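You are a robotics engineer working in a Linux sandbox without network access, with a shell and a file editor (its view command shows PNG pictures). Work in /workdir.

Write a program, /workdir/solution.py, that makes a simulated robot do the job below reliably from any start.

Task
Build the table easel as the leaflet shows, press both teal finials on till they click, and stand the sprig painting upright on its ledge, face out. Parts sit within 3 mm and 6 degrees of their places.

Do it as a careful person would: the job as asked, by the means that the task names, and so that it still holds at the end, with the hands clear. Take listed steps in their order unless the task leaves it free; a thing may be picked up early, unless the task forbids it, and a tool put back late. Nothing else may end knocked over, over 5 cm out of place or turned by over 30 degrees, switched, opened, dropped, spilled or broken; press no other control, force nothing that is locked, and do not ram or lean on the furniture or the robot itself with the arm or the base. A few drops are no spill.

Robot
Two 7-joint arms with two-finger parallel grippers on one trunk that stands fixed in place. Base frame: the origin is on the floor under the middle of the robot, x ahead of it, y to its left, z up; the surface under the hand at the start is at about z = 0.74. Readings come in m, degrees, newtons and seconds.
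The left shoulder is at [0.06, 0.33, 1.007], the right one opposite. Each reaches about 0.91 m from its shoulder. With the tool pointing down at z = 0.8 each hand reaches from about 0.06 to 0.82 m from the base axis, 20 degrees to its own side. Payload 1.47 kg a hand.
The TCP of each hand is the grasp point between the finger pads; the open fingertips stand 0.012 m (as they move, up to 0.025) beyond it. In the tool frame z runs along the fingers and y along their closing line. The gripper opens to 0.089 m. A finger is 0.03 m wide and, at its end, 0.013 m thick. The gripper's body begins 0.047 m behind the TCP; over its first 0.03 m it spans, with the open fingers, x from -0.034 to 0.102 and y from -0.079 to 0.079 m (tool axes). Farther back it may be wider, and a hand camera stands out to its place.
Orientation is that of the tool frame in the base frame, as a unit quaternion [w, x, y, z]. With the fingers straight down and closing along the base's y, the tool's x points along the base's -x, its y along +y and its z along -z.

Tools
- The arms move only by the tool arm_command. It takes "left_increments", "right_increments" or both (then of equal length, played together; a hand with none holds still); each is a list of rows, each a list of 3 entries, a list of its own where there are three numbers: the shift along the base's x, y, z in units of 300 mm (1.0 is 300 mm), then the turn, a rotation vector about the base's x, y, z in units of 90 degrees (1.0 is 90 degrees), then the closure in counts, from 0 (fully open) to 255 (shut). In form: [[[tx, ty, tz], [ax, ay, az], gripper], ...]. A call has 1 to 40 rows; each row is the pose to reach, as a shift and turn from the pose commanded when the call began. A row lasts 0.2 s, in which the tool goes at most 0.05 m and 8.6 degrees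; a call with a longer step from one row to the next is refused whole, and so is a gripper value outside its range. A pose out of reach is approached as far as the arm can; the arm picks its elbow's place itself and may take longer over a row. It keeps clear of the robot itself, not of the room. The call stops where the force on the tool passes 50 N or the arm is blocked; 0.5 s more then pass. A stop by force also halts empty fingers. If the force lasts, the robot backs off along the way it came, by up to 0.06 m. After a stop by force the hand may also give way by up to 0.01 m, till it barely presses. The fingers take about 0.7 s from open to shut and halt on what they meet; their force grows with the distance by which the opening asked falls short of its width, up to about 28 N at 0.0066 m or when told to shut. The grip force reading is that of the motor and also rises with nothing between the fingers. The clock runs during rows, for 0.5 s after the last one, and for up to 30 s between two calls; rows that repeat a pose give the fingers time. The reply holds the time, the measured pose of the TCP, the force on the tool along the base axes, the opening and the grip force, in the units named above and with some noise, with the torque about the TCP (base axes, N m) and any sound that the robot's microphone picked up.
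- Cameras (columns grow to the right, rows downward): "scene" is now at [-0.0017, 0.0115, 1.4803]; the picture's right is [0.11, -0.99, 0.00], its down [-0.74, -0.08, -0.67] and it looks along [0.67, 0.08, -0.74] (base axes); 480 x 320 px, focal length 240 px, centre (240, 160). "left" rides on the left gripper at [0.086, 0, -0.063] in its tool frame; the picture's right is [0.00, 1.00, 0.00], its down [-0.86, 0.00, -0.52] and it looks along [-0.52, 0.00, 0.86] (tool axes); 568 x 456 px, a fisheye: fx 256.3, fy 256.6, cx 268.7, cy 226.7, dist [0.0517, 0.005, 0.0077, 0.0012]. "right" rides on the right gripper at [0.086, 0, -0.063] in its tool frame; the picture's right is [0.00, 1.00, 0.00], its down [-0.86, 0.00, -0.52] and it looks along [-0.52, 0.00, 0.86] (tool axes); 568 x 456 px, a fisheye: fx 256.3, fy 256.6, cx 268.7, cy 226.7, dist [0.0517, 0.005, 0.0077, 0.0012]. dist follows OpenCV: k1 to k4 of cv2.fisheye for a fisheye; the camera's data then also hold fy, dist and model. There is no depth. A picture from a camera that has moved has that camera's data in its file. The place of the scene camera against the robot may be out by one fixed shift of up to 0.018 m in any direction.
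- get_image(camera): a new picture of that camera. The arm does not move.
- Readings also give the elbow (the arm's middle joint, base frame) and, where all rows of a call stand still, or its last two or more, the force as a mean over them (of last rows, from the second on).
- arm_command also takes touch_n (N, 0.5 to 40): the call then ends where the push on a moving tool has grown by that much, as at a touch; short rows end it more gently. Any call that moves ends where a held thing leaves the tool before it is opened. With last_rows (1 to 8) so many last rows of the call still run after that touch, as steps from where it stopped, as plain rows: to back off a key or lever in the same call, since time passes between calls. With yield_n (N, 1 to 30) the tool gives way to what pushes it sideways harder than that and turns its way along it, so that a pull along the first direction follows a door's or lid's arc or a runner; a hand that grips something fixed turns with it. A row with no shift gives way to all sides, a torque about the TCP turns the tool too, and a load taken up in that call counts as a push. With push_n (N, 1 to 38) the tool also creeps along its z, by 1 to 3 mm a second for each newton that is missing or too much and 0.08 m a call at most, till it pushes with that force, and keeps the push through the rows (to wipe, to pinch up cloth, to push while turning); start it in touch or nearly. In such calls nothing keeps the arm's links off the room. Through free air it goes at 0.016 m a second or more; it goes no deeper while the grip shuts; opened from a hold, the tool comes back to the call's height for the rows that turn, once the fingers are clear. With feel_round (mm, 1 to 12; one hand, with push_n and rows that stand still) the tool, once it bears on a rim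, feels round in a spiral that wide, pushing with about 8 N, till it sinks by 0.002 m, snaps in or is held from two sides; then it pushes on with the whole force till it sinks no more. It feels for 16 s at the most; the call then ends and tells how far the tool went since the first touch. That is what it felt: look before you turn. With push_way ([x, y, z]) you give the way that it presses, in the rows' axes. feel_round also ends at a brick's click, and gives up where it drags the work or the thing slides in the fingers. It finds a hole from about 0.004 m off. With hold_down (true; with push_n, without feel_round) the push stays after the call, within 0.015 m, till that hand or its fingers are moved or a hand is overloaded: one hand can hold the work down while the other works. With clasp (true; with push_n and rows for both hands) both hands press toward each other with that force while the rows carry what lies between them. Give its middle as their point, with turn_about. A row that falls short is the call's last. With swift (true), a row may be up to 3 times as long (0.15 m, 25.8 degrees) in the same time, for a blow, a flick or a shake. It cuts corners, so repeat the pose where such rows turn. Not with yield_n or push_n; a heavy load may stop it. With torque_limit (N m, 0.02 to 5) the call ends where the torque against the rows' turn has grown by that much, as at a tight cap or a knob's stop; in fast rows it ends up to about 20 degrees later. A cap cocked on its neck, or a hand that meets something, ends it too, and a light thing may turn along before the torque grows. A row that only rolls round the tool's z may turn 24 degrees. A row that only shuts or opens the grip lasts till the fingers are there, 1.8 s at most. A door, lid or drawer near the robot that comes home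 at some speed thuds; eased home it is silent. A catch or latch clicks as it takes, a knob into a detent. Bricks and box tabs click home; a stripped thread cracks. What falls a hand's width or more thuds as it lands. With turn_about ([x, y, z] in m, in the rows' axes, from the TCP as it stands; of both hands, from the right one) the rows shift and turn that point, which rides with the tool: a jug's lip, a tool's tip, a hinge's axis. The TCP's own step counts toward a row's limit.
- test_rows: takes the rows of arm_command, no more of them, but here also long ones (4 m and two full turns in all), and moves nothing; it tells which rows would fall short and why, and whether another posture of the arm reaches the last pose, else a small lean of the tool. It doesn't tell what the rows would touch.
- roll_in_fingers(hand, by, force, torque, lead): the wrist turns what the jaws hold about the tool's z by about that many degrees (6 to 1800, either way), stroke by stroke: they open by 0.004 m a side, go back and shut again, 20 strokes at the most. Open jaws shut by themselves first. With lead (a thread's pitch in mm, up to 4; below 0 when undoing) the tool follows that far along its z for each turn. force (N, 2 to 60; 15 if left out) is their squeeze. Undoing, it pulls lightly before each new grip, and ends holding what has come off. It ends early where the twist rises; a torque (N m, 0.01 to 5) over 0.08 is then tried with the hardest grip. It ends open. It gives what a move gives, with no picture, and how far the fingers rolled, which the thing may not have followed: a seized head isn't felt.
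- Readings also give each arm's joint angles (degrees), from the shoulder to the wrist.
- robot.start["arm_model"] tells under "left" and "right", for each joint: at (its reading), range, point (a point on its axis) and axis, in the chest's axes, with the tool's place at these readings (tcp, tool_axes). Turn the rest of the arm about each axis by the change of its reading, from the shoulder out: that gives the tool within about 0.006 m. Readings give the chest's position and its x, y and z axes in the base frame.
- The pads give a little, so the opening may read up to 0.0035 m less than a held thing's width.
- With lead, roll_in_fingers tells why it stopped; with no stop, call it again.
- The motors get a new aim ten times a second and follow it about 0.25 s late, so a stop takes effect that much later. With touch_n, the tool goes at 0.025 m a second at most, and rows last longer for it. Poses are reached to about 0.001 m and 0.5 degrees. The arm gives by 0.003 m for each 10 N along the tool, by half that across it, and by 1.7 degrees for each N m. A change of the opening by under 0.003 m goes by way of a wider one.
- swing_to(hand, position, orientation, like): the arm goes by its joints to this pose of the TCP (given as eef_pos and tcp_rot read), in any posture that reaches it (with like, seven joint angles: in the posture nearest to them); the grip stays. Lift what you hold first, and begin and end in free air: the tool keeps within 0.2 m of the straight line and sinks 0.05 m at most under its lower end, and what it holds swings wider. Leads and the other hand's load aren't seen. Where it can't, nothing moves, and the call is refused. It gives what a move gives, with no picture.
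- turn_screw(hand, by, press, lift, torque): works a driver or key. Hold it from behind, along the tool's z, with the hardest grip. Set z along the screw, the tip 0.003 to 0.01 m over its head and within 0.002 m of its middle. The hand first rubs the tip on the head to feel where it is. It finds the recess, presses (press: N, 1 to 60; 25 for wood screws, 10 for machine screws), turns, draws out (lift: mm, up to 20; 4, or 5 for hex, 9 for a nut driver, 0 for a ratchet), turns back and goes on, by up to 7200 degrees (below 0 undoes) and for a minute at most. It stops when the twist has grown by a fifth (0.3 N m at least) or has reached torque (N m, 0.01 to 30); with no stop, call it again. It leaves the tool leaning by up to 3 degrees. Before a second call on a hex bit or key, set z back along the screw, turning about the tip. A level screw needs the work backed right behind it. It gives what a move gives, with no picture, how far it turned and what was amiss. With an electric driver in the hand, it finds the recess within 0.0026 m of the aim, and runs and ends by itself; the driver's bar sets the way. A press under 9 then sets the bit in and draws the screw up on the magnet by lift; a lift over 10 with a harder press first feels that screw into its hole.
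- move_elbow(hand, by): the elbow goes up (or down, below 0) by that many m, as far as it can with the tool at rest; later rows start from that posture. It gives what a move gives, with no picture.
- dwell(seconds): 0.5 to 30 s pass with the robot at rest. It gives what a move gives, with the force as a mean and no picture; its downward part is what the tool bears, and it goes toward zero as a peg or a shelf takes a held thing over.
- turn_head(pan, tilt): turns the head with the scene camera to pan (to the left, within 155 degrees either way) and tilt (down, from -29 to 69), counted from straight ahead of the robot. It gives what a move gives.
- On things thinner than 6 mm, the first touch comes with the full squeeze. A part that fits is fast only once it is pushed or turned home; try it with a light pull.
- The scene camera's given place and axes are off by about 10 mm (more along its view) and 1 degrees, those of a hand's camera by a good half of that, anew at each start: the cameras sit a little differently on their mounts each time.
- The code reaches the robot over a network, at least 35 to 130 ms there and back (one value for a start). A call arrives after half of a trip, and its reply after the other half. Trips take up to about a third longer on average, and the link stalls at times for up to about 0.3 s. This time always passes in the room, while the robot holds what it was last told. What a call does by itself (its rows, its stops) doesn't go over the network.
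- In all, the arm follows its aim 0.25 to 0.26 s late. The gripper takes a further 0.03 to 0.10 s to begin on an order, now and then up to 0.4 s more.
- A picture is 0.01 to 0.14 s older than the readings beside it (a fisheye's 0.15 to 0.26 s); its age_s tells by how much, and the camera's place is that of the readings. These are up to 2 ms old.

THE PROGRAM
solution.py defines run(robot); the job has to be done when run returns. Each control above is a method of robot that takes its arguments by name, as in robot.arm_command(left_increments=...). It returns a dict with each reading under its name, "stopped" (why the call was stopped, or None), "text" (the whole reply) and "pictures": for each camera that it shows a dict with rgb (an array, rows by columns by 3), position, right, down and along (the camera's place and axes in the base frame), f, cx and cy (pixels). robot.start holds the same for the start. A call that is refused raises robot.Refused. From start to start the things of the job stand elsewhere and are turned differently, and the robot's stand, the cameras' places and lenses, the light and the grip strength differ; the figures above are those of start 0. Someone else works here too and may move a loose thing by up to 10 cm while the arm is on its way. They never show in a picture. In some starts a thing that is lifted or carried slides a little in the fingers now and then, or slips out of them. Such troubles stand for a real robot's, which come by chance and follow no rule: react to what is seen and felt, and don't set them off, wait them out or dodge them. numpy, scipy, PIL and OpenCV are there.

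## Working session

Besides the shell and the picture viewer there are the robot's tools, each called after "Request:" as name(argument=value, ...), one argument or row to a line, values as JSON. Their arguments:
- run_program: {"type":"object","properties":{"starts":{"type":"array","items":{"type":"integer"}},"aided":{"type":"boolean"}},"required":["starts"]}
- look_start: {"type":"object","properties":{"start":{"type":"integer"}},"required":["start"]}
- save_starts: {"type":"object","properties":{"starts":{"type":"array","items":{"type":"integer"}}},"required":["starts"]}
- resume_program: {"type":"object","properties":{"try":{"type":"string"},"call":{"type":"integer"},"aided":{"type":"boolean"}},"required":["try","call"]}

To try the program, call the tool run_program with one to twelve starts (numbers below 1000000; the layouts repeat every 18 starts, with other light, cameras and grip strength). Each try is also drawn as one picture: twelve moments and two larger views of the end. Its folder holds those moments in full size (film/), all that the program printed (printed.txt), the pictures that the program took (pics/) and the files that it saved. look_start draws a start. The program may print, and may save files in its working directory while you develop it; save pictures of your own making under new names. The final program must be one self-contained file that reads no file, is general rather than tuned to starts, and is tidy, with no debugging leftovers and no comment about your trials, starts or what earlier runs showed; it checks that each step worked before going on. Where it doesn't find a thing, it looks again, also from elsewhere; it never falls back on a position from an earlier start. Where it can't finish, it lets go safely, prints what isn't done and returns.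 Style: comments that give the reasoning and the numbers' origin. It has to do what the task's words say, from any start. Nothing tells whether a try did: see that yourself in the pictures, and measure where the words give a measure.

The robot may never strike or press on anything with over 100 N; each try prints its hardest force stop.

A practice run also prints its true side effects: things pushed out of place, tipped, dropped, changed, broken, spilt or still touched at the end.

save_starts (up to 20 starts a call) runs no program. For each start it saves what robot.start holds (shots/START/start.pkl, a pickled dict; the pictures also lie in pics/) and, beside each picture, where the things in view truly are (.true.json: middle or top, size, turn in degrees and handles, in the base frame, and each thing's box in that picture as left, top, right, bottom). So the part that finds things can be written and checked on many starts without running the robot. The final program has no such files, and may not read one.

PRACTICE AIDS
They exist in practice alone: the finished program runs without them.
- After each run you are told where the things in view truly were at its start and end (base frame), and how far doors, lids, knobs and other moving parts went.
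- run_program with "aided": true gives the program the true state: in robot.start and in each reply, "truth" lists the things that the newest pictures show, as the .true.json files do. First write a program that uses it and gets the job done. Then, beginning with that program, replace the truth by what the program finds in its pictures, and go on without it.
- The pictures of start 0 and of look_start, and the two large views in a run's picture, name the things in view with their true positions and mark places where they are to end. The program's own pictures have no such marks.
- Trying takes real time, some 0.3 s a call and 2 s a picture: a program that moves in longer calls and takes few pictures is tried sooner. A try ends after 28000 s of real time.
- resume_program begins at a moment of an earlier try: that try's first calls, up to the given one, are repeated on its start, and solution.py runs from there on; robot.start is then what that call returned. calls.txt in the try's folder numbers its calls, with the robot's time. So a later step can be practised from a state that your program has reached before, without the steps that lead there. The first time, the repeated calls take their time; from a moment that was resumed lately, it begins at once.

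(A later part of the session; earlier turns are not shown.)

```bash
cd /workdir; ls -la . src dev; cat src/a_geom.py
```

```text
.:
total 64
drwxr-xr-x  8 agent agent  4096 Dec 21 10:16 .
drwxr-xr-x 22 root  root   4096 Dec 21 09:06 ..
drwxr-xr-x  2 agent agent  4096 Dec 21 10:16 dev
drwxr-xr-x  2 agent agent  4096 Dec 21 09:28 pics
drwxr-xr-x 15 agent agent  4096 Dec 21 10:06 runs
drwxr-xr-x 20 agent agent  4096 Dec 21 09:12 shots
-rw-r--r--  1 agent agent 26019 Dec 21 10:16 solution.py
drwxr-xr-x  2 agent agent  4096 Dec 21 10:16 src
drwxr-xr-x  3 agent agent  4096 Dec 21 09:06 start0

dev:
total 56
drwxr-xr-x 2 agent agent 4096 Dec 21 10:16 .
drwxr-xr-x 8 agent agent 4096 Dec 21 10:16 ..
-rw-r--r-- 1 agent agent 1487 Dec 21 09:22 ba.py
-rw-r--r-- 1 agent agent 4138 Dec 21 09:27 calib.py
-rw-r--r-- 1 agent agent 2051 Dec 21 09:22 cam.py
-rw-r--r-- 1 agent agent 1012 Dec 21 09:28 grid.py
-rw-r--r-- 1 agent agent 1447 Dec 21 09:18 kin.py
-rw-r--r-- 1 agent agent 3423 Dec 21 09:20 lib0.py
-rw-r--r-- 1 agent agent 2659 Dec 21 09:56 lib1.py
-rw-r--r-- 1 agent agent  726 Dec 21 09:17 mont.py
-rw-r--r-- 1 agent agent  586 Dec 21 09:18 t1.py
-rw-r--r-- 1 agent agent 1305 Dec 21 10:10 t2.py
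-rw-r--r-- 1 agent agent 1696 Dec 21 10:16 z_collect.py

src:
total 36
drwxr-xr-x 2 agent agent  4096 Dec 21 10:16 .
drwxr-xr-x 8 agent agent  4096 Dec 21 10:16 ..
-rw-r--r-- 1 agent agent 13003 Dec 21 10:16 a_geom.py
-rw-r--r-- 1 agent agent  3583 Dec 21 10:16 b_view.py
-rw-r--r-- 1 agent agent  7737 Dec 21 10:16 c_arm.py
"""Build the table easel of the leaflet and stand the painting on it.

The hand cameras first calibrate their own mounts and map the table. Each part is then found by
fitting its edges to pictures, picked, measured again in the fingers, aligned with its slot or pegs
and lowered by touch. After every move the program looks at what is really there and does the first
step of the leaflet that is still open, so a part that was moved, slid or fell is simply taken anew.

Lengths are in metres and angles in degrees unless a name or comment says otherwise. A pose is a
4 x 4 matrix. The sizes of the kit and of the gripper were measured in calibrated hand pictures.
"""
import functools
import itertools

import cv2
import numpy as np
from scipy.optimize import least_squares
from scipy.spatial import ConvexHull
from scipy.spatial.transform import Rotation

MM = 0.001
X, Y, Z = np.eye(3)


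class Trouble(Exception):
    """A step did not go as planned; the job looks again and retries."""


# ---------------------------------------------------------------- poses

def pose(rotation=np.eye(3), position=(0, 0, 0)):
    T = np.eye(4)
    T[:3, :3], T[:3, 3] = rotation, position
    return T


def shift(*offset):
    return pose(position=np.ravel(offset))


def turn(axis, degrees):
    return pose(Rotation.from_rotvec(np.asarray(axis) * degrees, degrees=True).as_matrix())


def inverse(T):
    return pose(T[:3, :3].T, -T[:3, :3].T @ T[:3, 3])


def apply(T, points):
    return np.asarray(points) @ T[:3, :3].T + T[:3, 3]


def unit(v):
    return v / (np.linalg.norm(v, axis=-1, keepdims=True) + 1e-12)


def rotation_between(A, B):
    """Rotation vector (degrees, base axes) that turns pose A into pose B."""
    return Rotation.from_matrix(B[:3, :3] @ A[:3, :3].T).as_rotvec(degrees=True)


def angle_between(A, B):
    return np.linalg.norm(rotation_between(A, B))


def distance(A, B):
    return np.linalg.norm(A[:3, 3] - B[:3, 3])


def heading(T):
    return np.degrees(np.arctan2(T[1, 0], T[0, 0]))


def tilt(T):
    """Angle between a pose's z axis and the vertical."""
    return np.degrees(np.arccos(np.clip(T[2, 2], -1, 1)))


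def level(position, yaw):
    return shift(position) @ turn(Z, yaw)


def between(A, B, step, degrees):
    """Poses from A (left out) to B, none farther than step and degrees from the one before."""
    offset, rotation = B[:3, 3] - A[:3, 3], rotation_between(A, B)
    count = int(np.ceil(max(np.linalg.norm(offset) / step, np.linalg.norm(rotation) / degrees, 1e-9)))
    return [pose(turn(rotation, s)[:3, :3] @ A[:3, :3], A[:3, 3] + s * offset)
            for s in np.arange(1, count + 1) / count]


def along(poses, step, degrees):
    return [T for A, B in zip(poses, poses[1:]) for T in between(A, B, step, degrees)]


# ---------------------------------------------------------------- shapes

class Solid:
    """A convex body: its corners and its face planes (outward normal, offset)."""

    def __init__(self, corners, planes=None):
        self.corners = np.asarray(corners, float)
        if planes is None:
            planes = np.unique(ConvexHull(self.corners).equations.round(7), axis=0)
        self.planes = planes
        self.low, self.high = self.corners.min(0), self.corners.max(0)

    def moved(self, T):
        normals = self.planes[:, :3] @ T[:3, :3].T
        return Solid(apply(T, self.corners), np.c_[normals, self.planes[:, 3] - normals @ T[:3, 3]])

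    def gap(self, points):
        """How far points are outside (a lower bound near corners); below 0 inside."""
        return (points @ self.planes[:, :3].T + self.planes[:, 3]).max(-1)

    def hides(self, points, eye, grow):
        """Which lines of sight from the points to the eye pass through the body, grown by grow."""
        start = points @ self.planes[:, :3].T + self.planes[:, 3] - grow
        fall = start - (self.planes[:, :3] @ eye + self.planes[:, 3] - grow)
        crossing = start / np.where(np.abs(fall) < 1e-9, 1e-9, fall)
        enter = np.where(fall > -1e-9, crossing, 0).max(1)
        leave = np.where(fall > -1e-9, 1, crossing).min(1)
        return np.maximum(enter, 0) < np.minimum(leave, 1)

    def skin(self, spacing):
        """Points all over the surface, about spacing apart."""
        points = []
        for a, b, c in self.corners[ConvexHull(self.corners).simplices]:
            n = int(max(np.linalg.norm([a - b, b - c, c - a], axis=1)) / spacing) + 1
            i, j = np.tril_indices(n + 1)
            points.append(a + np.outer(i / n, b - a) + np.outer(j / n, c - b))
        points = np.vstack([self.corners] + points)
        keep = np.unique(np.round(points / spacing), axis=0, return_index=True)[1]
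        return np.vstack([self.corners, points[keep]])


def box(xs, ys, zs):
    """A block between the given limits, in mm."""
    return Solid(np.array(list(itertools.product(xs, ys, zs))) * MM)


def prism(profile, ys):
    """A convex profile of (x, z) points drawn out along y, in mm."""
    return Solid(np.array([(x, y, z) for x, z in profile for y in ys]) * MM)


def ring(x, y, z, radius, count=16):
    angles = np.arange(count) * 2 * np.pi / count
    return np.c_[x + radius * np.cos(angles), y + radius * np.sin(angles), np.full(count, z)] * MM


def rectangle(xs, ys, z):
    return np.array([(xs[0], ys[0], z), (xs[1], ys[0], z), (xs[1], ys[1], z), (xs[0], ys[1], z)]) * MM


def loop(corners):
    return list(zip(corners, np.roll(corners, -1, axis=0)))


def prism_edges(profile, half):
    faces = [np.array([(x, y, z) for x, z in profile]) * MM for y in (-half, half)]
    return loop(faces[0]) + loop(faces[1]) + list(zip(*faces))


class Shape:
    """A rigid part: convex solids, its sharp edges, and round pieces whose outline depends on the view."""

    def __init__(self, name, solids, edges, rounds=()):
        self.name, self.rounds = name, [Solid(np.vstack(rings)) for rings in rounds]
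        self.solids = solids + self.rounds
        self.corners = np.vstack([s.corners for s in self.solids])
        self.middle = (self.corners.min(0) + self.corners.max(0)) / 2
        samples = []
        for a, b in edges:
            count = max(1, round(np.linalg.norm(b - a) / (3 * MM)))
            samples += [(a + (b - a) * (i + 0.5) / count, unit(b - a)) for i in range(count)]
        self.points, self.tangents = np.reshape(samples, (-1, 2, 3)).transpose(1, 0, 2)

    def skin(self):
        return np.vstack([s.skin(6 * MM) for s in self.solids])

    def at(self, T):
        return [s.moved(T) for s in self.solids]

    def outline(self, eye):
        """Points and tangents of the edges that an eye (in the part's frame) can see."""
        points, tangents = [self.points], [self.tangents]
        for piece in self.rounds:
            sight = unit(piece.corners.mean(0) - eye)
            across = np.linalg.svd(sight[None])[2][1:]
            rays = piece.corners - eye
            flat = (rays @ across.T) / (rays @ sight)[:, None]
            for a, b in loop(piece.corners[ConvexHull(flat).vertices]):
                count = max(1, round(np.linalg.norm(b - a) / (2.5 * MM)))
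                points.append(a + np.outer((np.arange(count) + 0.5) / count, b - a))
                tangents.append(np.tile(unit(b - a), (count, 1)))
        points, tangents = np.vstack(points), np.vstack(tangents)
        seen = ~np.any([s.hides(points, eye, -0.15 * MM) for s in self.solids], axis=0)
        return points[seen], tangents[seen]


# The kit, in mm. Each part's frame is level when the part is in its place, with x away from the
# viewer of the finished easel and the origin on the face that it rests on (the base: its top).
SPAN = 42                  # slots, pegs and holes are this far to either side of the middle
TOE_PEG = (-28.5, 0, 22)   # foot of a side's short peg, on which the ledge sits
TOP_PEG = (24, 0, 150)     # foot of its long peg, which passes through the rail into a finial
RAIL_THICK = 12
LEDGE_FLOOR, LEDGE_LIP = 10, -10.5    # top of the ledge's floor; inner face of its lip


def make_kit():
    def holes(z):
        return loop(ring(0, SPAN, z, 4.6)) + loop(ring(0, -SPAN, z, 4.6))

    def block(xs, half, zs):
        return prism_edges([(xs[0], zs[0]), (xs[1], zs[0]), (xs[1], zs[1]), (xs[0], zs[1])], half)

    def peg(foot, height):
        x, y, z = foot
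        return [ring(x, y, z, 4), ring(x, y, z + height - 2.5, 4), ring(x, y, z + height, 2)]

    slots = [e for y in (-SPAN, SPAN) for e in loop(rectangle((-24.6, 24.6), (y - 6.6, y + 6.6), 0))]
    base = Shape("base", [box((-60, 60), (-80, 80), (-18, 0))], block((-60, 60), 80, (-18, 0)) + slots)

    plate = [(45.5, 22), (36, 150), (12, 150), (-17.5, 38), (-17.5, 22)]
    profile = plate + [(-45.5, 22), (-45.5, 0), (-24, 0), (-24, -12), (24, -12), (24, 0), (45.5, 0)]
    side = Shape("side", [prism(plate, (-6, 6)), box((-45.5, 45.5), (-6, 6), (0, 22)),
                          box((-24, 24), (-6, 6), (-12, 0))],
                 prism_edges(profile, 6), [peg(TOE_PEG, 8), peg(TOP_PEG, 20)])

    profile = [(-16.5, 0), (10.5, 0), (10.5, LEDGE_FLOOR), (LEDGE_LIP, LEDGE_FLOOR), (LEDGE_LIP, 21), (-16.5, 21)]
    ledge = Shape("ledge", [box((-16.5, 10.5), (-75, 75), (0, LEDGE_FLOOR)),
                            box((-16.5, LEDGE_LIP), (-75, 75), (0, 21))],
                  prism_edges(profile, 75) + holes(0) + holes(LEDGE_FLOOR))

    rail = Shape("rail", [box((-12, 12), (-66, 66), (0, RAIL_THICK))],
                 block((-12, 12), 66, (0, RAIL_THICK)) + holes(0) + holes(RAIL_THICK))

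    rings = [ring(0, 0, z, r, 24) for z, r in ((0, 8.5), (10, 8.5), (14, 11.5), (18, 11.5), (23, 7.5))]
    finial = Shape("finial", [], [], [rings[:2], rings[1:]])

    painting = Shape("painting", [box((-6, 6), (-51, 51), (0, 102))], block((-6, 6), 51, (0, 102)))

    # The board: origin in the middle of its top. Its blocks hold the sides and the painting upright.
    solids, edges = [box((-160, 160), (-390, 390), (-6, 0))], loop(rectangle((-160, 160), (-390, 390), 0))
    for y in (-190, 190):
        solids.append(box((-110, -10), (y - 20, y + 20), (0, 16)))
        edges += loop(rectangle((-110, -10), (y - 20, y + 20), 16))
    solids += [box(xs, (-315, -245), (0, 22)) for xs in ((58, 68), (82, 92))]
    return base, side, ledge, rail, finial, painting, Shape("board", solids, edges)


BASE, SIDE, LEDGE, RAIL, FINIAL, PAINTING, BOARD = make_kit()
SIDE_BLOCKS = [shift(-60 * MM, y * MM, 16 * MM) for y in (190, -190)]   # a side in its block, on the board
PAINTING_BLOCK = shift(75 * MM, -280 * MM, 4 * MM)


# ---------------------------------------------------------------- the gripper's shape

FULL_OPENING = 0.0888


def tip_reach(opening):
    """How far the fingertips stand beyond the TCP: they swing on links (measured by touching the board)."""
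    return np.interp(opening, [0, 0.012, 0.027, 0.04, 0.06, FULL_OPENING],
                     [0.0245, 0.0252, 0.0252, 0.0239, 0.0211, 0.0125])


@functools.lru_cache(maxsize=None)
def hand_shape(opening_mm):
    """The gripper in the tool frame; the first two solids are the pads."""
    tip, gap = tip_reach(opening_mm * MM) / MM, opening_mm / 2

    def finger(sign, outline):
        return Solid(np.array([(x, sign * (gap + out), tip - back) for out, back in outline for x in (-15, 15)]) * MM)

    def section(z, thick, wide, corner):
        return [(sx * x, sy * y, z) for sx in (-1, 1) for sy in (-1, 1)
                for x, y in ((thick, wide - corner), (thick - corner, wide))]

    solids = [finger(sign, [(0, 0), (13, 0), (13, 37), (0, 37)]) for sign in (-1, 1)]
    solids += [finger(sign, [(0, 35), (13, 35), (32, 53), (32, 66), (0, 72)]) for sign in (-1, 1)]
    solids += [Solid(np.array(section(-45, 28, 54, 6) + section(-100, 33, 52, 12)
                              + section(-155, 38, 43, 20)) * MM),
               Solid(np.vstack([ring(0, 0, -150, 40), ring(0, 0, -200, 42)])),   # flange
               box((-10, 10), (-56, 56), (-174, -152)),                          # its plug
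               box((-9, 9), (-82, 82), (-88, -43)),                              # outer links
               box((-61, -30), (-18, 18), (-122, -80)),                          # box on the back
               box((64, 114), (-18, 18), (-104, -54)),                           # camera
               prism([(30, -132), (30, -112), (85, -80), (85, -100)], (-9, 9))]  # its stalk
    return Shape("hand", solids, [])


def hand_at(opening):
    return hand_shape(round(opening / MM))


def clearance(points, solids, enough=0.03):
    """The least gap between points and solids, or enough where it is more."""
    low, high, least = points.min(0) - enough, points.max(0) + enough, enough
    for solid in solids:
        if (solid.low < high).all() and (solid.high > low).all():
            near = points[((points > solid.low - enough) & (points < solid.high + enough)).all(1)]
            if len(near):
                least = min(least, solid.gap(near).min())
    return least
```

```bash
cd /workdir; cat src/b_view.py src/c_arm.py dev/z_collect.py
```

```text
# ---------------------------------------------------------------- pictures

class View:
    """A picture with its camera; a hand's picture also knows where the gripper hides the room."""

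    def __init__(self, picture, mount=np.zeros(6), tool=None, opening=FULL_OPENING):
        self.rgb = np.asarray(picture["rgb"], np.float32)
        self.focal = np.array([picture["f"], picture.get("fy", picture["f"])])
        self.centre, self.dist = np.array([picture["cx"], picture["cy"]]), picture.get("dist")
        axes = np.transpose([picture["right"], picture["down"], picture["along"]])
        self.stated = pose(Rotation.from_matrix(axes).as_matrix(), picture["position"])
        self.tool, self.opening = tool, opening
        self.remount(mount)

    def remount(self, mount):
        self.pose = self.stated @ pose(Rotation.from_rotvec(mount[3:]).as_matrix(), mount[:3])
        self.eye = self.pose[:3, 3]

    def bend(self, angle):
        """The fisheye's image radius (in focal lengths) for an angle off its axis, as cv2.fisheye has it."""
        return angle * np.polyval([*self.dist[::-1], 1], angle * angle)

    def project(self, points):
        local = (points - self.eye) @ self.pose[:3, :3]
        if self.dist is None:
            return local[..., :2] / np.maximum(local[..., 2:], 1e-3) * self.focal + self.centre
        radius = np.hypot(local[..., 0], local[..., 1]) + 1e-12
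        scale = self.bend(np.arctan2(radius, local[..., 2])) / radius
        return local[..., :2] * scale[..., None] * self.focal + self.centre

    def rays(self, pixels):
        flat = (pixels - self.centre) / self.focal
        depth = np.ones(flat.shape[:-1])
        if self.dist is not None:
            radius, angles = np.linalg.norm(flat, axis=-1) + 1e-9, np.linspace(0, 1.55, 400)
            depth = radius / np.tan(np.interp(radius, self.bend(angles), angles))
        return unit(np.concatenate([flat, depth[..., None]], -1)) @ self.pose[:3, :3].T

    def sample(self, image, pixels, method=cv2.INTER_LINEAR):
        """Values of an image at rows of pixels; 0 outside it."""
        pixels = np.asarray(pixels, np.float32)
        return cv2.remap(image, pixels[..., 0], pixels[..., 1], method)

    def open_view(self):
        """1 where the picture shows the room: inside the lens's circle (63 degrees) and beside the gripper."""
        mask = np.zeros(self.rgb.shape[:2], np.uint8)
        mask[3:-3, 3:-3] = 1
        if self.tool is not None:
            lens = np.zeros_like(mask)
            cv2.circle(lens, tuple(self.centre.astype(int).tolist()), int(self.bend(1.1) * self.focal[0]), 1, -1)
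            mask &= lens
            for solid in hand_at(self.opening).solids[:5] + hand_at(self.opening).solids[7:8]:
                for a, b, c in solid.corners[ConvexHull(solid.corners).simplices]:
                    rim = np.vstack([np.linspace(a, b, 6), np.linspace(b, c, 6), np.linspace(c, a, 6)])
                    cv2.fillPoly(mask, [self.project(apply(self.tool, rim)).round().astype(np.int32)], 0)
            mask = cv2.erode(mask, np.ones((5, 5), np.uint8))
        return mask

    def sees(self, points, solids=(), grow=1.0 * MM):
        """Which points are in the open part of the picture and not behind one of the solids."""
        if not len(points):
            return np.zeros(0, bool)
        seen = self.sample(self.open_view, self.project(points)[None], cv2.INTER_NEAREST)[0] > 0
        for solid in solids:
            seen[seen] = ~solid.hides(points[seen], self.eye, grow)
        return seen


# ---------------------------------------------------------------- arms

FINGERS_DOWN = pose(np.diag([1.0, -1.0, -1.0]))   # camera on the far side: the wrist's last joint is mid-range


class Chain:
    """An arm's kinematics from the model in robot.start; angles in radians."""

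    def __init__(self, model, chest):
        self.zero = np.radians(model["at"])
        self.low, self.high = np.radians(model["range"]).T
        self.points, self.axes = apply(chest, model["point"]), unit(np.array(model["axis"])) @ chest[:3, :3].T
        self.tool = chest @ pose(Rotation.from_matrix(np.transpose(model["tool_axes"])).as_matrix(), model["tcp"])
        self.skews = [np.cross(np.eye(3), axis) for axis in self.axes]
        self.shoulder = self.points[0]
        # The robot swings its elbow wide to dodge a joint's end; keeping this far from the ends avoids that.
        self.margin = np.radians([10, 10, 10, 10, 10, 10, 22])
        self.margin_low = np.radians([10, 10, 10, 32, 10, 10, 22])   # the elbow is never quite stretched

    def forward(self, q):
        """The tool's pose, and a point on and the direction of each joint's axis."""
        R, t, points, axes = np.eye(3), np.zeros(3), np.empty((7, 3)), np.empty((7, 3))
        for i, (angle, skew) in enumerate(zip(q - self.zero, self.skews)):
            points[i], axes[i] = R @ self.points[i] + t, R @ self.axes[i]
            R = R @ (np.eye(3) + np.sin(angle) * skew + (1 - np.cos(angle)) * skew @ skew)
            t = points[i] - R @ self.points[i]
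        return pose(R, t) @ self.tool, points, axes

    def solve(self, T, q, rounds=12):
        """Joint angles near q for the pose T, with the elbow kept up; None if there are none."""
        weight = np.array([1, 1, 1, 0.3, 0.3, 0.3])
        for count in range(rounds):
            tool, points, axes = self.forward(q)
            error = np.r_[T[:3, 3] - tool[:3, 3], np.radians(rotation_between(tool, T))] * weight
            if count and np.linalg.norm(error) < 0.001:
                return q
            jacobian = np.vstack([np.cross(axes, tool[:3, 3] - points).T, axes.T]) * weight[:, None]
            back = jacobian.T @ np.linalg.inv(jacobian @ jacobian.T + 1e-4 * np.eye(6))
            change = back @ error
            if count < rounds / 2:
                change -= (np.eye(7) - back @ jacobian)[:, 2] * 0.3 * q[2]
            q = np.clip(q + change * min(1, 0.4 / (np.abs(change).max() + 1e-9)),
                        self.low + self.margin_low, self.high - self.margin)
        return None

    def natural(self, T):
        """The plain elbow-up posture for a pose, or None."""
        offset = T[:3, 3] - self.shoulder
        swing = np.arctan2(offset[1], offset[0]) * np.sign(self.axes[0, 2])
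        roll = np.radians(heading(T)) - np.arctan2(offset[1], offset[0])
        return self.solve(T, np.array([swing, 0.1, 0, 1.8, 0, 1.3, -np.arctan2(np.sin(roll), np.cos(roll))]), 40)

    def wrist(self, q):
        """Centres of balls of 55 mm radius that cover the wrist and the forearm."""
        _, points, axes = self.forward(q)
        over_flange = points[6] + axes[6] * ((points[5] - points[6]) @ axes[6])
        return np.vstack([np.linspace(over_flange, points[5], 3), np.linspace(points[5], points[3], 6)[1:]])


class Arm:
    """One arm: its readings, the pose it was last told, and its basic moves."""

    def __init__(self, robot, readings, name):
        self.robot, self.readings, self.name = robot, readings, name
        self.sign = 1 if name == "left" else -1
        chest = pose(np.transpose(readings["chest axes"]), readings["chest position"])
        self.chain = Chain(robot.start["arm_model"][name], chest)
        self.aim, self.closure = self.tool, 0
        self.mount = np.zeros(6)   # shift and turn of the camera from its stated place, in its own axes
        self.heard = ""
        self.rest = level((0.33, 0.52 * self.sign, 1.1), 30 * self.sign) @ FINGERS_DOWN

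    def reading(self, key):
        return np.array(self.readings[f"{self.name}_{key}"], float)

    @property
    def tool(self):
        return pose(Rotation.from_quat(np.roll(self.reading("tcp_rot"), -1)).as_matrix(), self.reading("eef_pos"))

    @property
    def opening(self):
        return float(self.reading("width"))

    @property
    def joints(self):
        return np.radians(self.reading("joint angles"))

    def note(self, reply):
        self.readings.update(reply)
        self.heard += " ".join(line for line in reply["text"].splitlines() if line.startswith("heard"))
        return reply

    def play(self, poses, **options):
        """Go through poses, one a row. Returns why the arm stopped early, or None."""
        for first in range(0, len(poses), 40):
            part = poses[first:first + 40]
            rows = [[((T[:3, 3] - self.aim[:3, 3]) / 0.3).tolist(), (rotation_between(self.aim, T) / 90).tolist(),
                     self.closure] for T in part]
            reply = self.note(self.robot.arm_command(**{self.name + "_increments": rows}, **options))
            why = reply["stopped"] or ("out of reach" if "out of reach" in reply["text"] else None)
            if not why:
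                self.aim = part[-1]
                continue
            self.aim = self.tool
            if "row's line" in reply["text"]:   # after a touch the aim stays on the way, beside the tool
                way = along([part[0]] + part, 0.2 * MM, 0.5)
                self.aim = min(way, key=lambda T: distance(T, self.aim))
            return why
        return None

    def move(self, *poses, step=0.04, **options):
        """Go straight from pose to pose; the last row is repeated so that the arm is at rest afterwards."""
        rows = along([self.aim, *poses], step, min(7.5, step * 250))
        return self.play(rows + rows[-1:], **options)

    def travel(self, *poses, step=0.04):
        why = self.move(*poses, step=step)
        if why:
            raise Trouble(f"the {self.name} arm stopped: {why}")

    def feel(self, target, force, step=2 * MM):
        """Creep to a pose; True if something was touched on the way."""
        why = self.move(target, step=step, touch_n=force)
        if why and "as much as was asked" not in why:
            raise Trouble(f"the {self.name} arm stopped: {why}")
        return bool(why)

    def settle(self, target, within=0.4 * MM, point=(0, 0, 0)):
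        """Bring a point of the tool closely to its place: the joints stick by about 1 mm, the readings show it."""
        for _ in range(6):
            error = apply(target, point) - apply(self.tool, point)
            twist = rotation_between(self.tool, target)
            if np.linalg.norm(error * (1, 1, 0.4)) < within and np.linalg.norm(twist) < 0.35:
                return
            aim = pose(turn(twist, 0.7 * (np.linalg.norm(twist) > 0.25))[:3, :3] @ self.aim[:3, :3])
            aim[:3, 3] = apply(self.aim, point) + 0.7 * error - apply(aim, point)
            self.travel(aim, step=0.01)

    def grip(self, opening):
        self.closure = int(np.clip(round(255 * (1 - opening / FULL_OPENING)), 0, 255))
        self.play([self.aim] * 3)

    def swing(self, T):
        """Take the plain posture at a pose in free air."""
        q = self.chain.natural(T)
        self.note(self.robot.swing_to(hand=self.name, position=T[:3, 3].tolist(), like=np.degrees(q).tolist(),
                                      orientation=np.roll(Rotation.from_matrix(T[:3, :3]).as_quat(), 1).tolist()))
        self.aim = T if distance(T, self.tool) < 0.003 else self.tool

    def look(self):
        picture = self.note(self.robot.get_image(camera=self.name))["pictures"][self.name]
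        return View(picture, self.mount, self.tool, self.opening)


def run(robot):
    import pickle
    readings=dict(robot.start)
    arms=[Arm(robot,readings,n) for n in ('left','right')]
    log=[]
    def keep(a,tag):
        r=robot.get_image(camera=a.name if a else 'scene'); readings.update(r)
        log.append(dict(tag=tag,cam=a.name if a else 'scene',pic=r['pictures'][a.name if a else 'scene'],tool=a.tool if a else None,opening=a.opening if a else None,truth=r.get('truth'),q=a.joints if a else None))
    for a in arms:
        up=a.aim.copy(); up[2,3]=1.1; up[0,3]=min(up[0,3],0.4)
        roll=-np.degrees(a.joints[6])*np.sign(a.chain.forward(a.joints)[2][6][2])
        a.travel(up,up@turn(Z,-roll/2),up@turn(Z,-roll)); a.travel(a.rest); a.swing(a.rest); print(np.degrees(a.joints))
    readings.update(robot.turn_head(pan=4,tilt=52)); keep(None,'scene')
    base=[t for t in readings['truth'] if t['name']=='easel side']
    bx,by=np.mean([t['centre'] for t in base],0)[:2]+[0.06,0]
    for a in arms:
        s=a.sign
        def P(x,y,z,yaw,tx=0,ty=0): return level((bx+x,by+s*y,z),0)@turn(X,s*tx)@turn(Y,ty)@turn(Z,s*yaw)@FINGERS_DOWN
        for T in (P(-0.07,0.33,1.0,0),P(-0.07,0.24,1.0,80),P(-0.1,0.26,1.0,-80,15),P(-0.1,0.14,1.0,-140,0,-5),P(-0.08,0.04,1.0,-70,0,-20),P(-0.07,0.06,1.0,0,-20,0)):
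            if a.chain.natural(T) is None: print('unreachable',T[:3,3]); continue
            a.travel(T); keep(a,'high'); print(np.degrees(a.joints).round(),np.degrees(a.chain.natural(T)).round())
        a.travel(P(-0.06,0,1.0,0))
        for T in (P(-0.06,0,0.86,0),P(-0.06,0,0.84,-90),P(-0.06,0,0.84,45,0,-20)):
            a.travel(T); keep(a,'low')
        a.travel(P(-0.06,0,1.02,0),a.rest)
    pickle.dump(log,open('log.pkl','wb'))
```

```bash
cd /workdir; cat dev/calib.py dev/cam.py dev/mont.py dev/grid.py; ls runs shots shots/0 shots/0/pics; cat shots/0/pics/*scene*.true.json
```

```text
from cam import *
import time
def usable(v):
    """pixels that show the room: inside the lens circle, off the hand"""
    h,w=v.rgb.shape[:2]
    uv=np.stack(np.meshgrid(np.arange(w),np.arange(h)),-1).astype(float)
    c=v.cray(uv)
    ok=c[...,2]>np.cos(np.radians(58))
    hand=(uv[...,1]>v.c[1]+45)&(np.abs(uv[...,0]-v.c[0])>70)|(uv[...,1]>v.c[1]+160)
    return ok&~hand
def calibrate(V,z0=0.746,verbose=True,c0=None):
    res=0.001; half=10
    corr=np.zeros(6) if c0 is None else c0.copy()
    grey=[cv2.cvtColor(v.rgb,cv2.COLOR_RGB2GRAY).astype(np.float32) for v in V]
    mask=usable(V[0]).astype(np.uint8)
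    cx=np.mean([v.p0 for v in V],0); o=np.array([0.25,cx[1]-0.4,z0]); W,H=600,800
    g=np.stack(np.meshgrid(np.arange(W),np.arange(H)),-1)*res
    X=np.concatenate([g,np.zeros((H,W,1))],-1)+o
    for rnd,S in enumerate((22,5,4)):
        O=[];Mk=[]
        for v,gr in zip(V,grey):
            v.set(corr); uv=v.proj(X).astype(np.float32)
            im=cv2.remap(gr,uv[...,0],uv[...,1],cv2.INTER_CUBIC)
            m=cv2.remap(mask,uv[...,0],uv[...,1],cv2.INTER_NEAREST)
            d=X-v.p; m[np.linalg.norm(d,axis=2)>0.42]=0
            im=np.log(np.maximum(im,0)+12)
            O.append(cv2.GaussianBlur(im,(0,0),0.9)-cv2.GaussianBlur(im,(0,0),5)); Mk.append(cv2.erode(m,np.ones((2*half+5,)*2,np.uint8)))
        obs=[]
        for i in range(len(V)):
            pts=cv2.goodFeaturesToTrack(O[i],250,0.002,14,mask=Mk[i],blockSize=9)
            if pts is None: continue
            for x,y in pts[:,0].astype(int):
                if min(x,y)<half+S or x>=W-half-S or y>=H-half-S: continue
                T=O[i][y-half:y+half+1,x-half:x+half+1]
                for j in range(len(V)):
                    if j==i or not Mk[j][y,x]: continue
                    r=cv2.matchTemplate(O[j][y-half-S:y+half+S+1,x-half-S:x+half+S+1],T,cv2.TM_CCOEFF_NORMED)
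                    _,best,_,(a,b)=cv2.minMaxLoc(r)
                    if best<0.8 or min(a,b)==0 or max(a,b)==2*S: continue
                    n=r[b-1:b+2,a-1:a+2].astype(float)
                    gx=(n[1,2]-n[1,0])/2; gy=(n[2,1]-n[0,1])/2
                    Hs=-np.array([[n[1,2]-2*n[1,1]+n[1,0],(n[2,2]-n[2,0]-n[0,2]+n[0,0])/4],[0,n[2,1]-2*n[1,1]+n[0,1]]]); Hs[1,0]=Hs[0,1]
                    if np.linalg.eigvalsh(Hs)[0]<0.02: continue
                    dx,dy=np.linalg.solve(Hs,[gx,gy])
                    obs.append((i,j,x,y,x+a-S+dx,y+b-S+dy,best))
        obs=np.array(obs); I=obs[:,0].astype(int); J=obs[:,1].astype(int)
        def camray(K,xy):
            P=np.c_[xy*res,np.zeros(len(xy))]+o
            d=P-np.array([v.p for v in V])[K]; return np.einsum('ni,nij->nj',d,np.array([v.R for v in V])[K])
        A=camray(I,obs[:,2:4]); B=camray(J,obs[:,4:6])
        def resid(c):
            for v in V: v.set(c)
            Rs=np.array([v.R for v in V]); Ps=np.array([v.p for v in V])
            ra=np.einsum('nij,nj->ni',Rs[I],A); rb=np.einsum('nij,nj->ni',Rs[J],B); t=Ps[J]-Ps[I]
            na=np.cross(t,ra); nb=np.cross(t,rb)
            return np.r_[np.sum(na*rb,1)/np.sqrt(np.sum(na**2,1)+np.sum(nb**2,1)+1e-12)*1000,c[:3]/0.005*0.2,c[3:]/0.01*0.2]
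        for fs in ((1.5,0.5) if rnd==0 else (0.2,)):
            sol=least_squares(resid,corr,loss='cauchy',f_scale=fs,x_scale=0.001); corr=sol.x
        r=resid(corr)[:-6]
        Rs=np.array([v.R for v in V]); Ps=np.array([v.p for v in V])
        ra=np.einsum('nij,nj->ni',Rs[I],A); rb=np.einsum('nij,nj->ni',Rs[J],B); t=Ps[J]-Ps[I]
        n=np.cross(ra,rb); s=np.sum(np.cross(t,rb)*n,1)/np.sum(n*n,1); z=(Ps[I]+ra*s[:,None])[:,2]
        sd=np.sqrt(np.diag(np.linalg.inv(sol.jac.T@sol.jac)))*0.15
        if verbose: print(rnd,corr[:3]*1000,np.degrees(corr[3:]),len(r),(abs(r)<0.5).sum(),round(np.median(abs(r)),3),'sd',sd[:3]*1000,'z',np.percentile(z[abs(r)<0.3],[10,25,50,75,90]))
    return corr
if __name__=='__main__':
    import sys
    fs=sorted(glob.glob('runs/006_start8/pics/*_left.png')); print([f[-12:-9] for f in fs])
    for sel in (fs[:8],fs[1:7],fs[:4],fs[4:8],fs[:8]+fs[13:15]):
        t=time.time(); calibrate([View(load(f)) for f in sel]); print(time.time()-t)
import numpy as np, cv2, json, glob
from scipy.spatial.transform import Rotation as Rot
from scipy.optimize import least_squares
np.set_printoptions(precision=4,suppress=True,linewidth=160)
def load(f):
    d=json.load(open(f[:-4]+'.json')); d['rgb']=cv2.imread(f)[:,:,::-1].copy(); d['name']=f
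    for k in ('position','right','down','along'): d[k]=np.array(d[k],float)
    return d
class View:
    def __init__(s,d,corr=np.zeros(6)):
        s.d=d; s.rgb=d['rgb']; s.fx=d['f']; s.fy=d.get('fy',d['f']); s.c=np.array([d['cx'],d['cy']]); s.k=d.get('dist')
        s.R0=Rot.from_matrix(np.array([d['right'],d['down'],d['along']]).T).as_matrix(); s.p0=np.array(d['position']); s.set(corr)
    def set(s,corr):
        s.R=s.R0@Rot.from_rotvec(corr[3:]).as_matrix(); s.p=s.p0+s.R0@corr[:3]; return s
    def proj(s,X):
        c=(np.asarray(X)-s.p)@s.R
        if s.k is None: return c[...,:2]/c[...,2:]*[s.fx,s.fy]+s.c
        r=np.hypot(c[...,0],c[...,1])+1e-12; t=np.arctan2(r,c[...,2]); t2=t*t; k=s.k
        td=t*(1+t2*(k[0]+t2*(k[1]+t2*(k[2]+t2*k[3]))))
        return c[...,:2]*(td/r)[...,None]*[s.fx,s.fy]+s.c
    def cray(s,uv):
        m=(np.asarray(uv,float)-s.c)/[s.fx,s.fy]
        if s.k is None:
            v=np.concatenate([m,np.ones_like(m[...,:1])],-1); return v/np.linalg.norm(v,axis=-1,keepdims=True)
        td=np.linalg.norm(m,axis=-1)+1e-12; t=td.copy(); k=s.k
        for _ in range(8):
            t2=t*t; t=t-(t*(1+t2*(k[0]+t2*(k[1]+t2*(k[2]+t2*k[3]))))-td)/(1+t2*(3*k[0]+t2*(5*k[1]+t2*(7*k[2]+t2*9*k[3]))))
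        return np.concatenate([m*(np.sin(t)/td)[...,None],np.cos(t)[...,None]],-1)
    def ray(s,uv): return s.cray(uv)@s.R.T
    def onplane(s,uv,o,n):
        r=s.ray(uv); return s.p+r*(((np.array(o)-s.p)@n)/(r@np.array(n,float)))[...,None]
    def ortho(s,o,ex,ey,w,h,res):
        g=np.stack(np.meshgrid(np.arange(w),np.arange(h)),-1)*res
        X=np.array(o)+g[...,:1]*np.array(ex)+g[...,1:]*np.array(ey)
        uv=s.proj(X).astype(np.float32)
        return cv2.remap(s.rgb,uv[...,0],uv[...,1],cv2.INTER_CUBIC)
import sys
from PIL import Image, ImageDraw
# usage: mont.py out cols scale rot files...
out,cols,sc,rot=sys.argv[1],int(sys.argv[2]),float(sys.argv[3]),int(sys.argv[4])
ims=[]
for f in sys.argv[5:]:
    crop=None
    if ':' in f: f,c=f.split(':'); crop=tuple(map(int,c.split(',')))
    im=Image.open(f).convert('RGB')
    if crop: im=im.crop(crop)
    if rot: im=im.rotate(rot)
    im=im.resize((int(im.width*sc),int(im.height*sc)),Image.LANCZOS)
    ImageDraw.Draw(im).text((3,3),f.split('/')[-1],fill=(255,255,0))
    ims.append(im)
w=max(i.width for i in ims);h=max(i.height for i in ims)
M=Image.new('RGB',(w*cols,h*((len(ims)+cols-1)//cols)))
for i,im in enumerate(ims): M.paste(im,((i%cols)*w,(i//cols)*h))
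M.save(out)
from cam import *
def gridimg(v,o,ex,ey,W,H,res=0.0002,a0=0,b0=0,sa=1,sb=1,step=10):
    """ortho image; labels in mm: a0+sa*i*res"""
    w,h=int(W/res),int(H/res)
    im=v.ortho(o,ex,ey,w,h,res).copy()
    im=np.clip(255*(im/255.)**0.75,0,255).astype(np.uint8)
    for k in range(0,int(W*1000)+1,step):
        x=int(round(k/1000/res)); 
        im[::3,min(x,w-1)]=(0,255,0); cv2.putText(im,str(int(round(a0+sa*k))),(x+2,12),0,0.4,(255,0,0),1)
    for k in range(0,int(H*1000)+1,step):
        y=int(round(k/1000/res)); im[min(y,h-1),::3]=(0,255,0); cv2.putText(im,str(int(round(b0+sb*k))),(2,y-2),0,0.4,(255,0,0),1)
    return im
def save(f,ims,axis=1):
    m=max(i.shape[1-axis] for i in ims)
    ims=[np.pad(i,((0,m-i.shape[0]),(0,4),(0,0)) if axis==1 else ((0,4),(0,m-i.shape[1]),(0,0))) for i in ims]
    cv2.imwrite(f,np.concatenate(ims,axis)[:,:,::-1])
CL=np.r_[np.array([-1.72,-0.3,2.2])/1000,np.radians([-0.09,0.022,0.02])]
CR=np.r_[np.array([8.085,-1.39,-1.45])/1000,np.radians([0.1945,0.548,0.386])]
runs:
002_start8
003_start8
004_start8
005_start8
006_start8
007_start8
008_start8
009_start8
010_start8
011_start8
012_start10
013_start10
014_start10

shots:
0
1
10
11
12
13
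14
15
16
17
2
3
4
5
6
7
8
9

shots/0:
pics
start.pkl

shots/0/pics:
000_left.json
000_left.png
000_left.true.json
000_right.json
000_right.png
000_right.true.json
000_scene.json
000_scene.png
000_scene.true.json
{"time_s": 0.0, "things": [{"name": "easel side", "centre": [0.582, 0.29, 0.841], "size": [0.012, 0.091, 0.182], "yaw": -90.0, "tilt": 0, "foot_top_z": [0.75, 0.932], "box": [173, 134, 186, 181]}, {"name": "easel side", "centre": [0.582, -0.09, 0.841], "size": [0.012, 0.091, 0.182], "yaw": -90.0, "tilt": 0, "foot_top_z": [0.75, 0.932], "box": [278, 141, 287, 189]}, {"name": "easel ledge", "centre": [0.713, 0.4, 0.756], "size": [0.15, 0.027, 0.021], "yaw": 65.0, "tilt": 0, "foot_top_z": [0.746, 0.767], "box": [150, 137, 175, 156]}, {"name": "easel top rail", "centre": [0.713, -0.035, 0.752], "size": [0.132, 0.024, 0.012], "yaw": 69.0, "tilt": 0, "foot_top_z": [0.746, 0.758], "box": [251, 147, 281, 163]}, {"name": "sprig painting", "centre": [0.717, -0.18, 0.801], "size": [0.102, 0.102, 0.012], "yaw": -90.0, "tilt": 90, "foot_top_z": [0.75, 0.852], "box": [289, 137, 319, 159]}, {"name": "teal finial", "centre": [0.758, 0.296, 0.757], "size": [0.023, 0.023, 0.023], "yaw": -90.0, "tilt": 0, "foot_top_z": [0.746, 0.769]}, {"name": "teal finial", "centre": [0.489, 0.062, 0.757], "size": [0.023, 0.023, 0.023], "yaw": -92.0, "tilt": 0, "foot_top_z": [0.746, 0.769], "box": [234, 193, 241, 201]}, {"name": "red t-shirt", "centre": [0.612, -0.65, 0.742], "corners": [[0.454, -0.85, 0.742], [0.755, -0.86, 0.743], [0.846, -0.557, 0.743], [0.386, -0.541, 0.743]], "top_z": 0.748, "box": [372, 142, 480, 246]}, {"name": "easel base", "centre": [0.582, 0.1, 0.755], "size": [0.16, 0.12, 0.018], "yaw": -90.0, "tilt": 0, "foot_top_z": [0.746, 0.764], "box": [207, 162, 252, 192]}]}
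```

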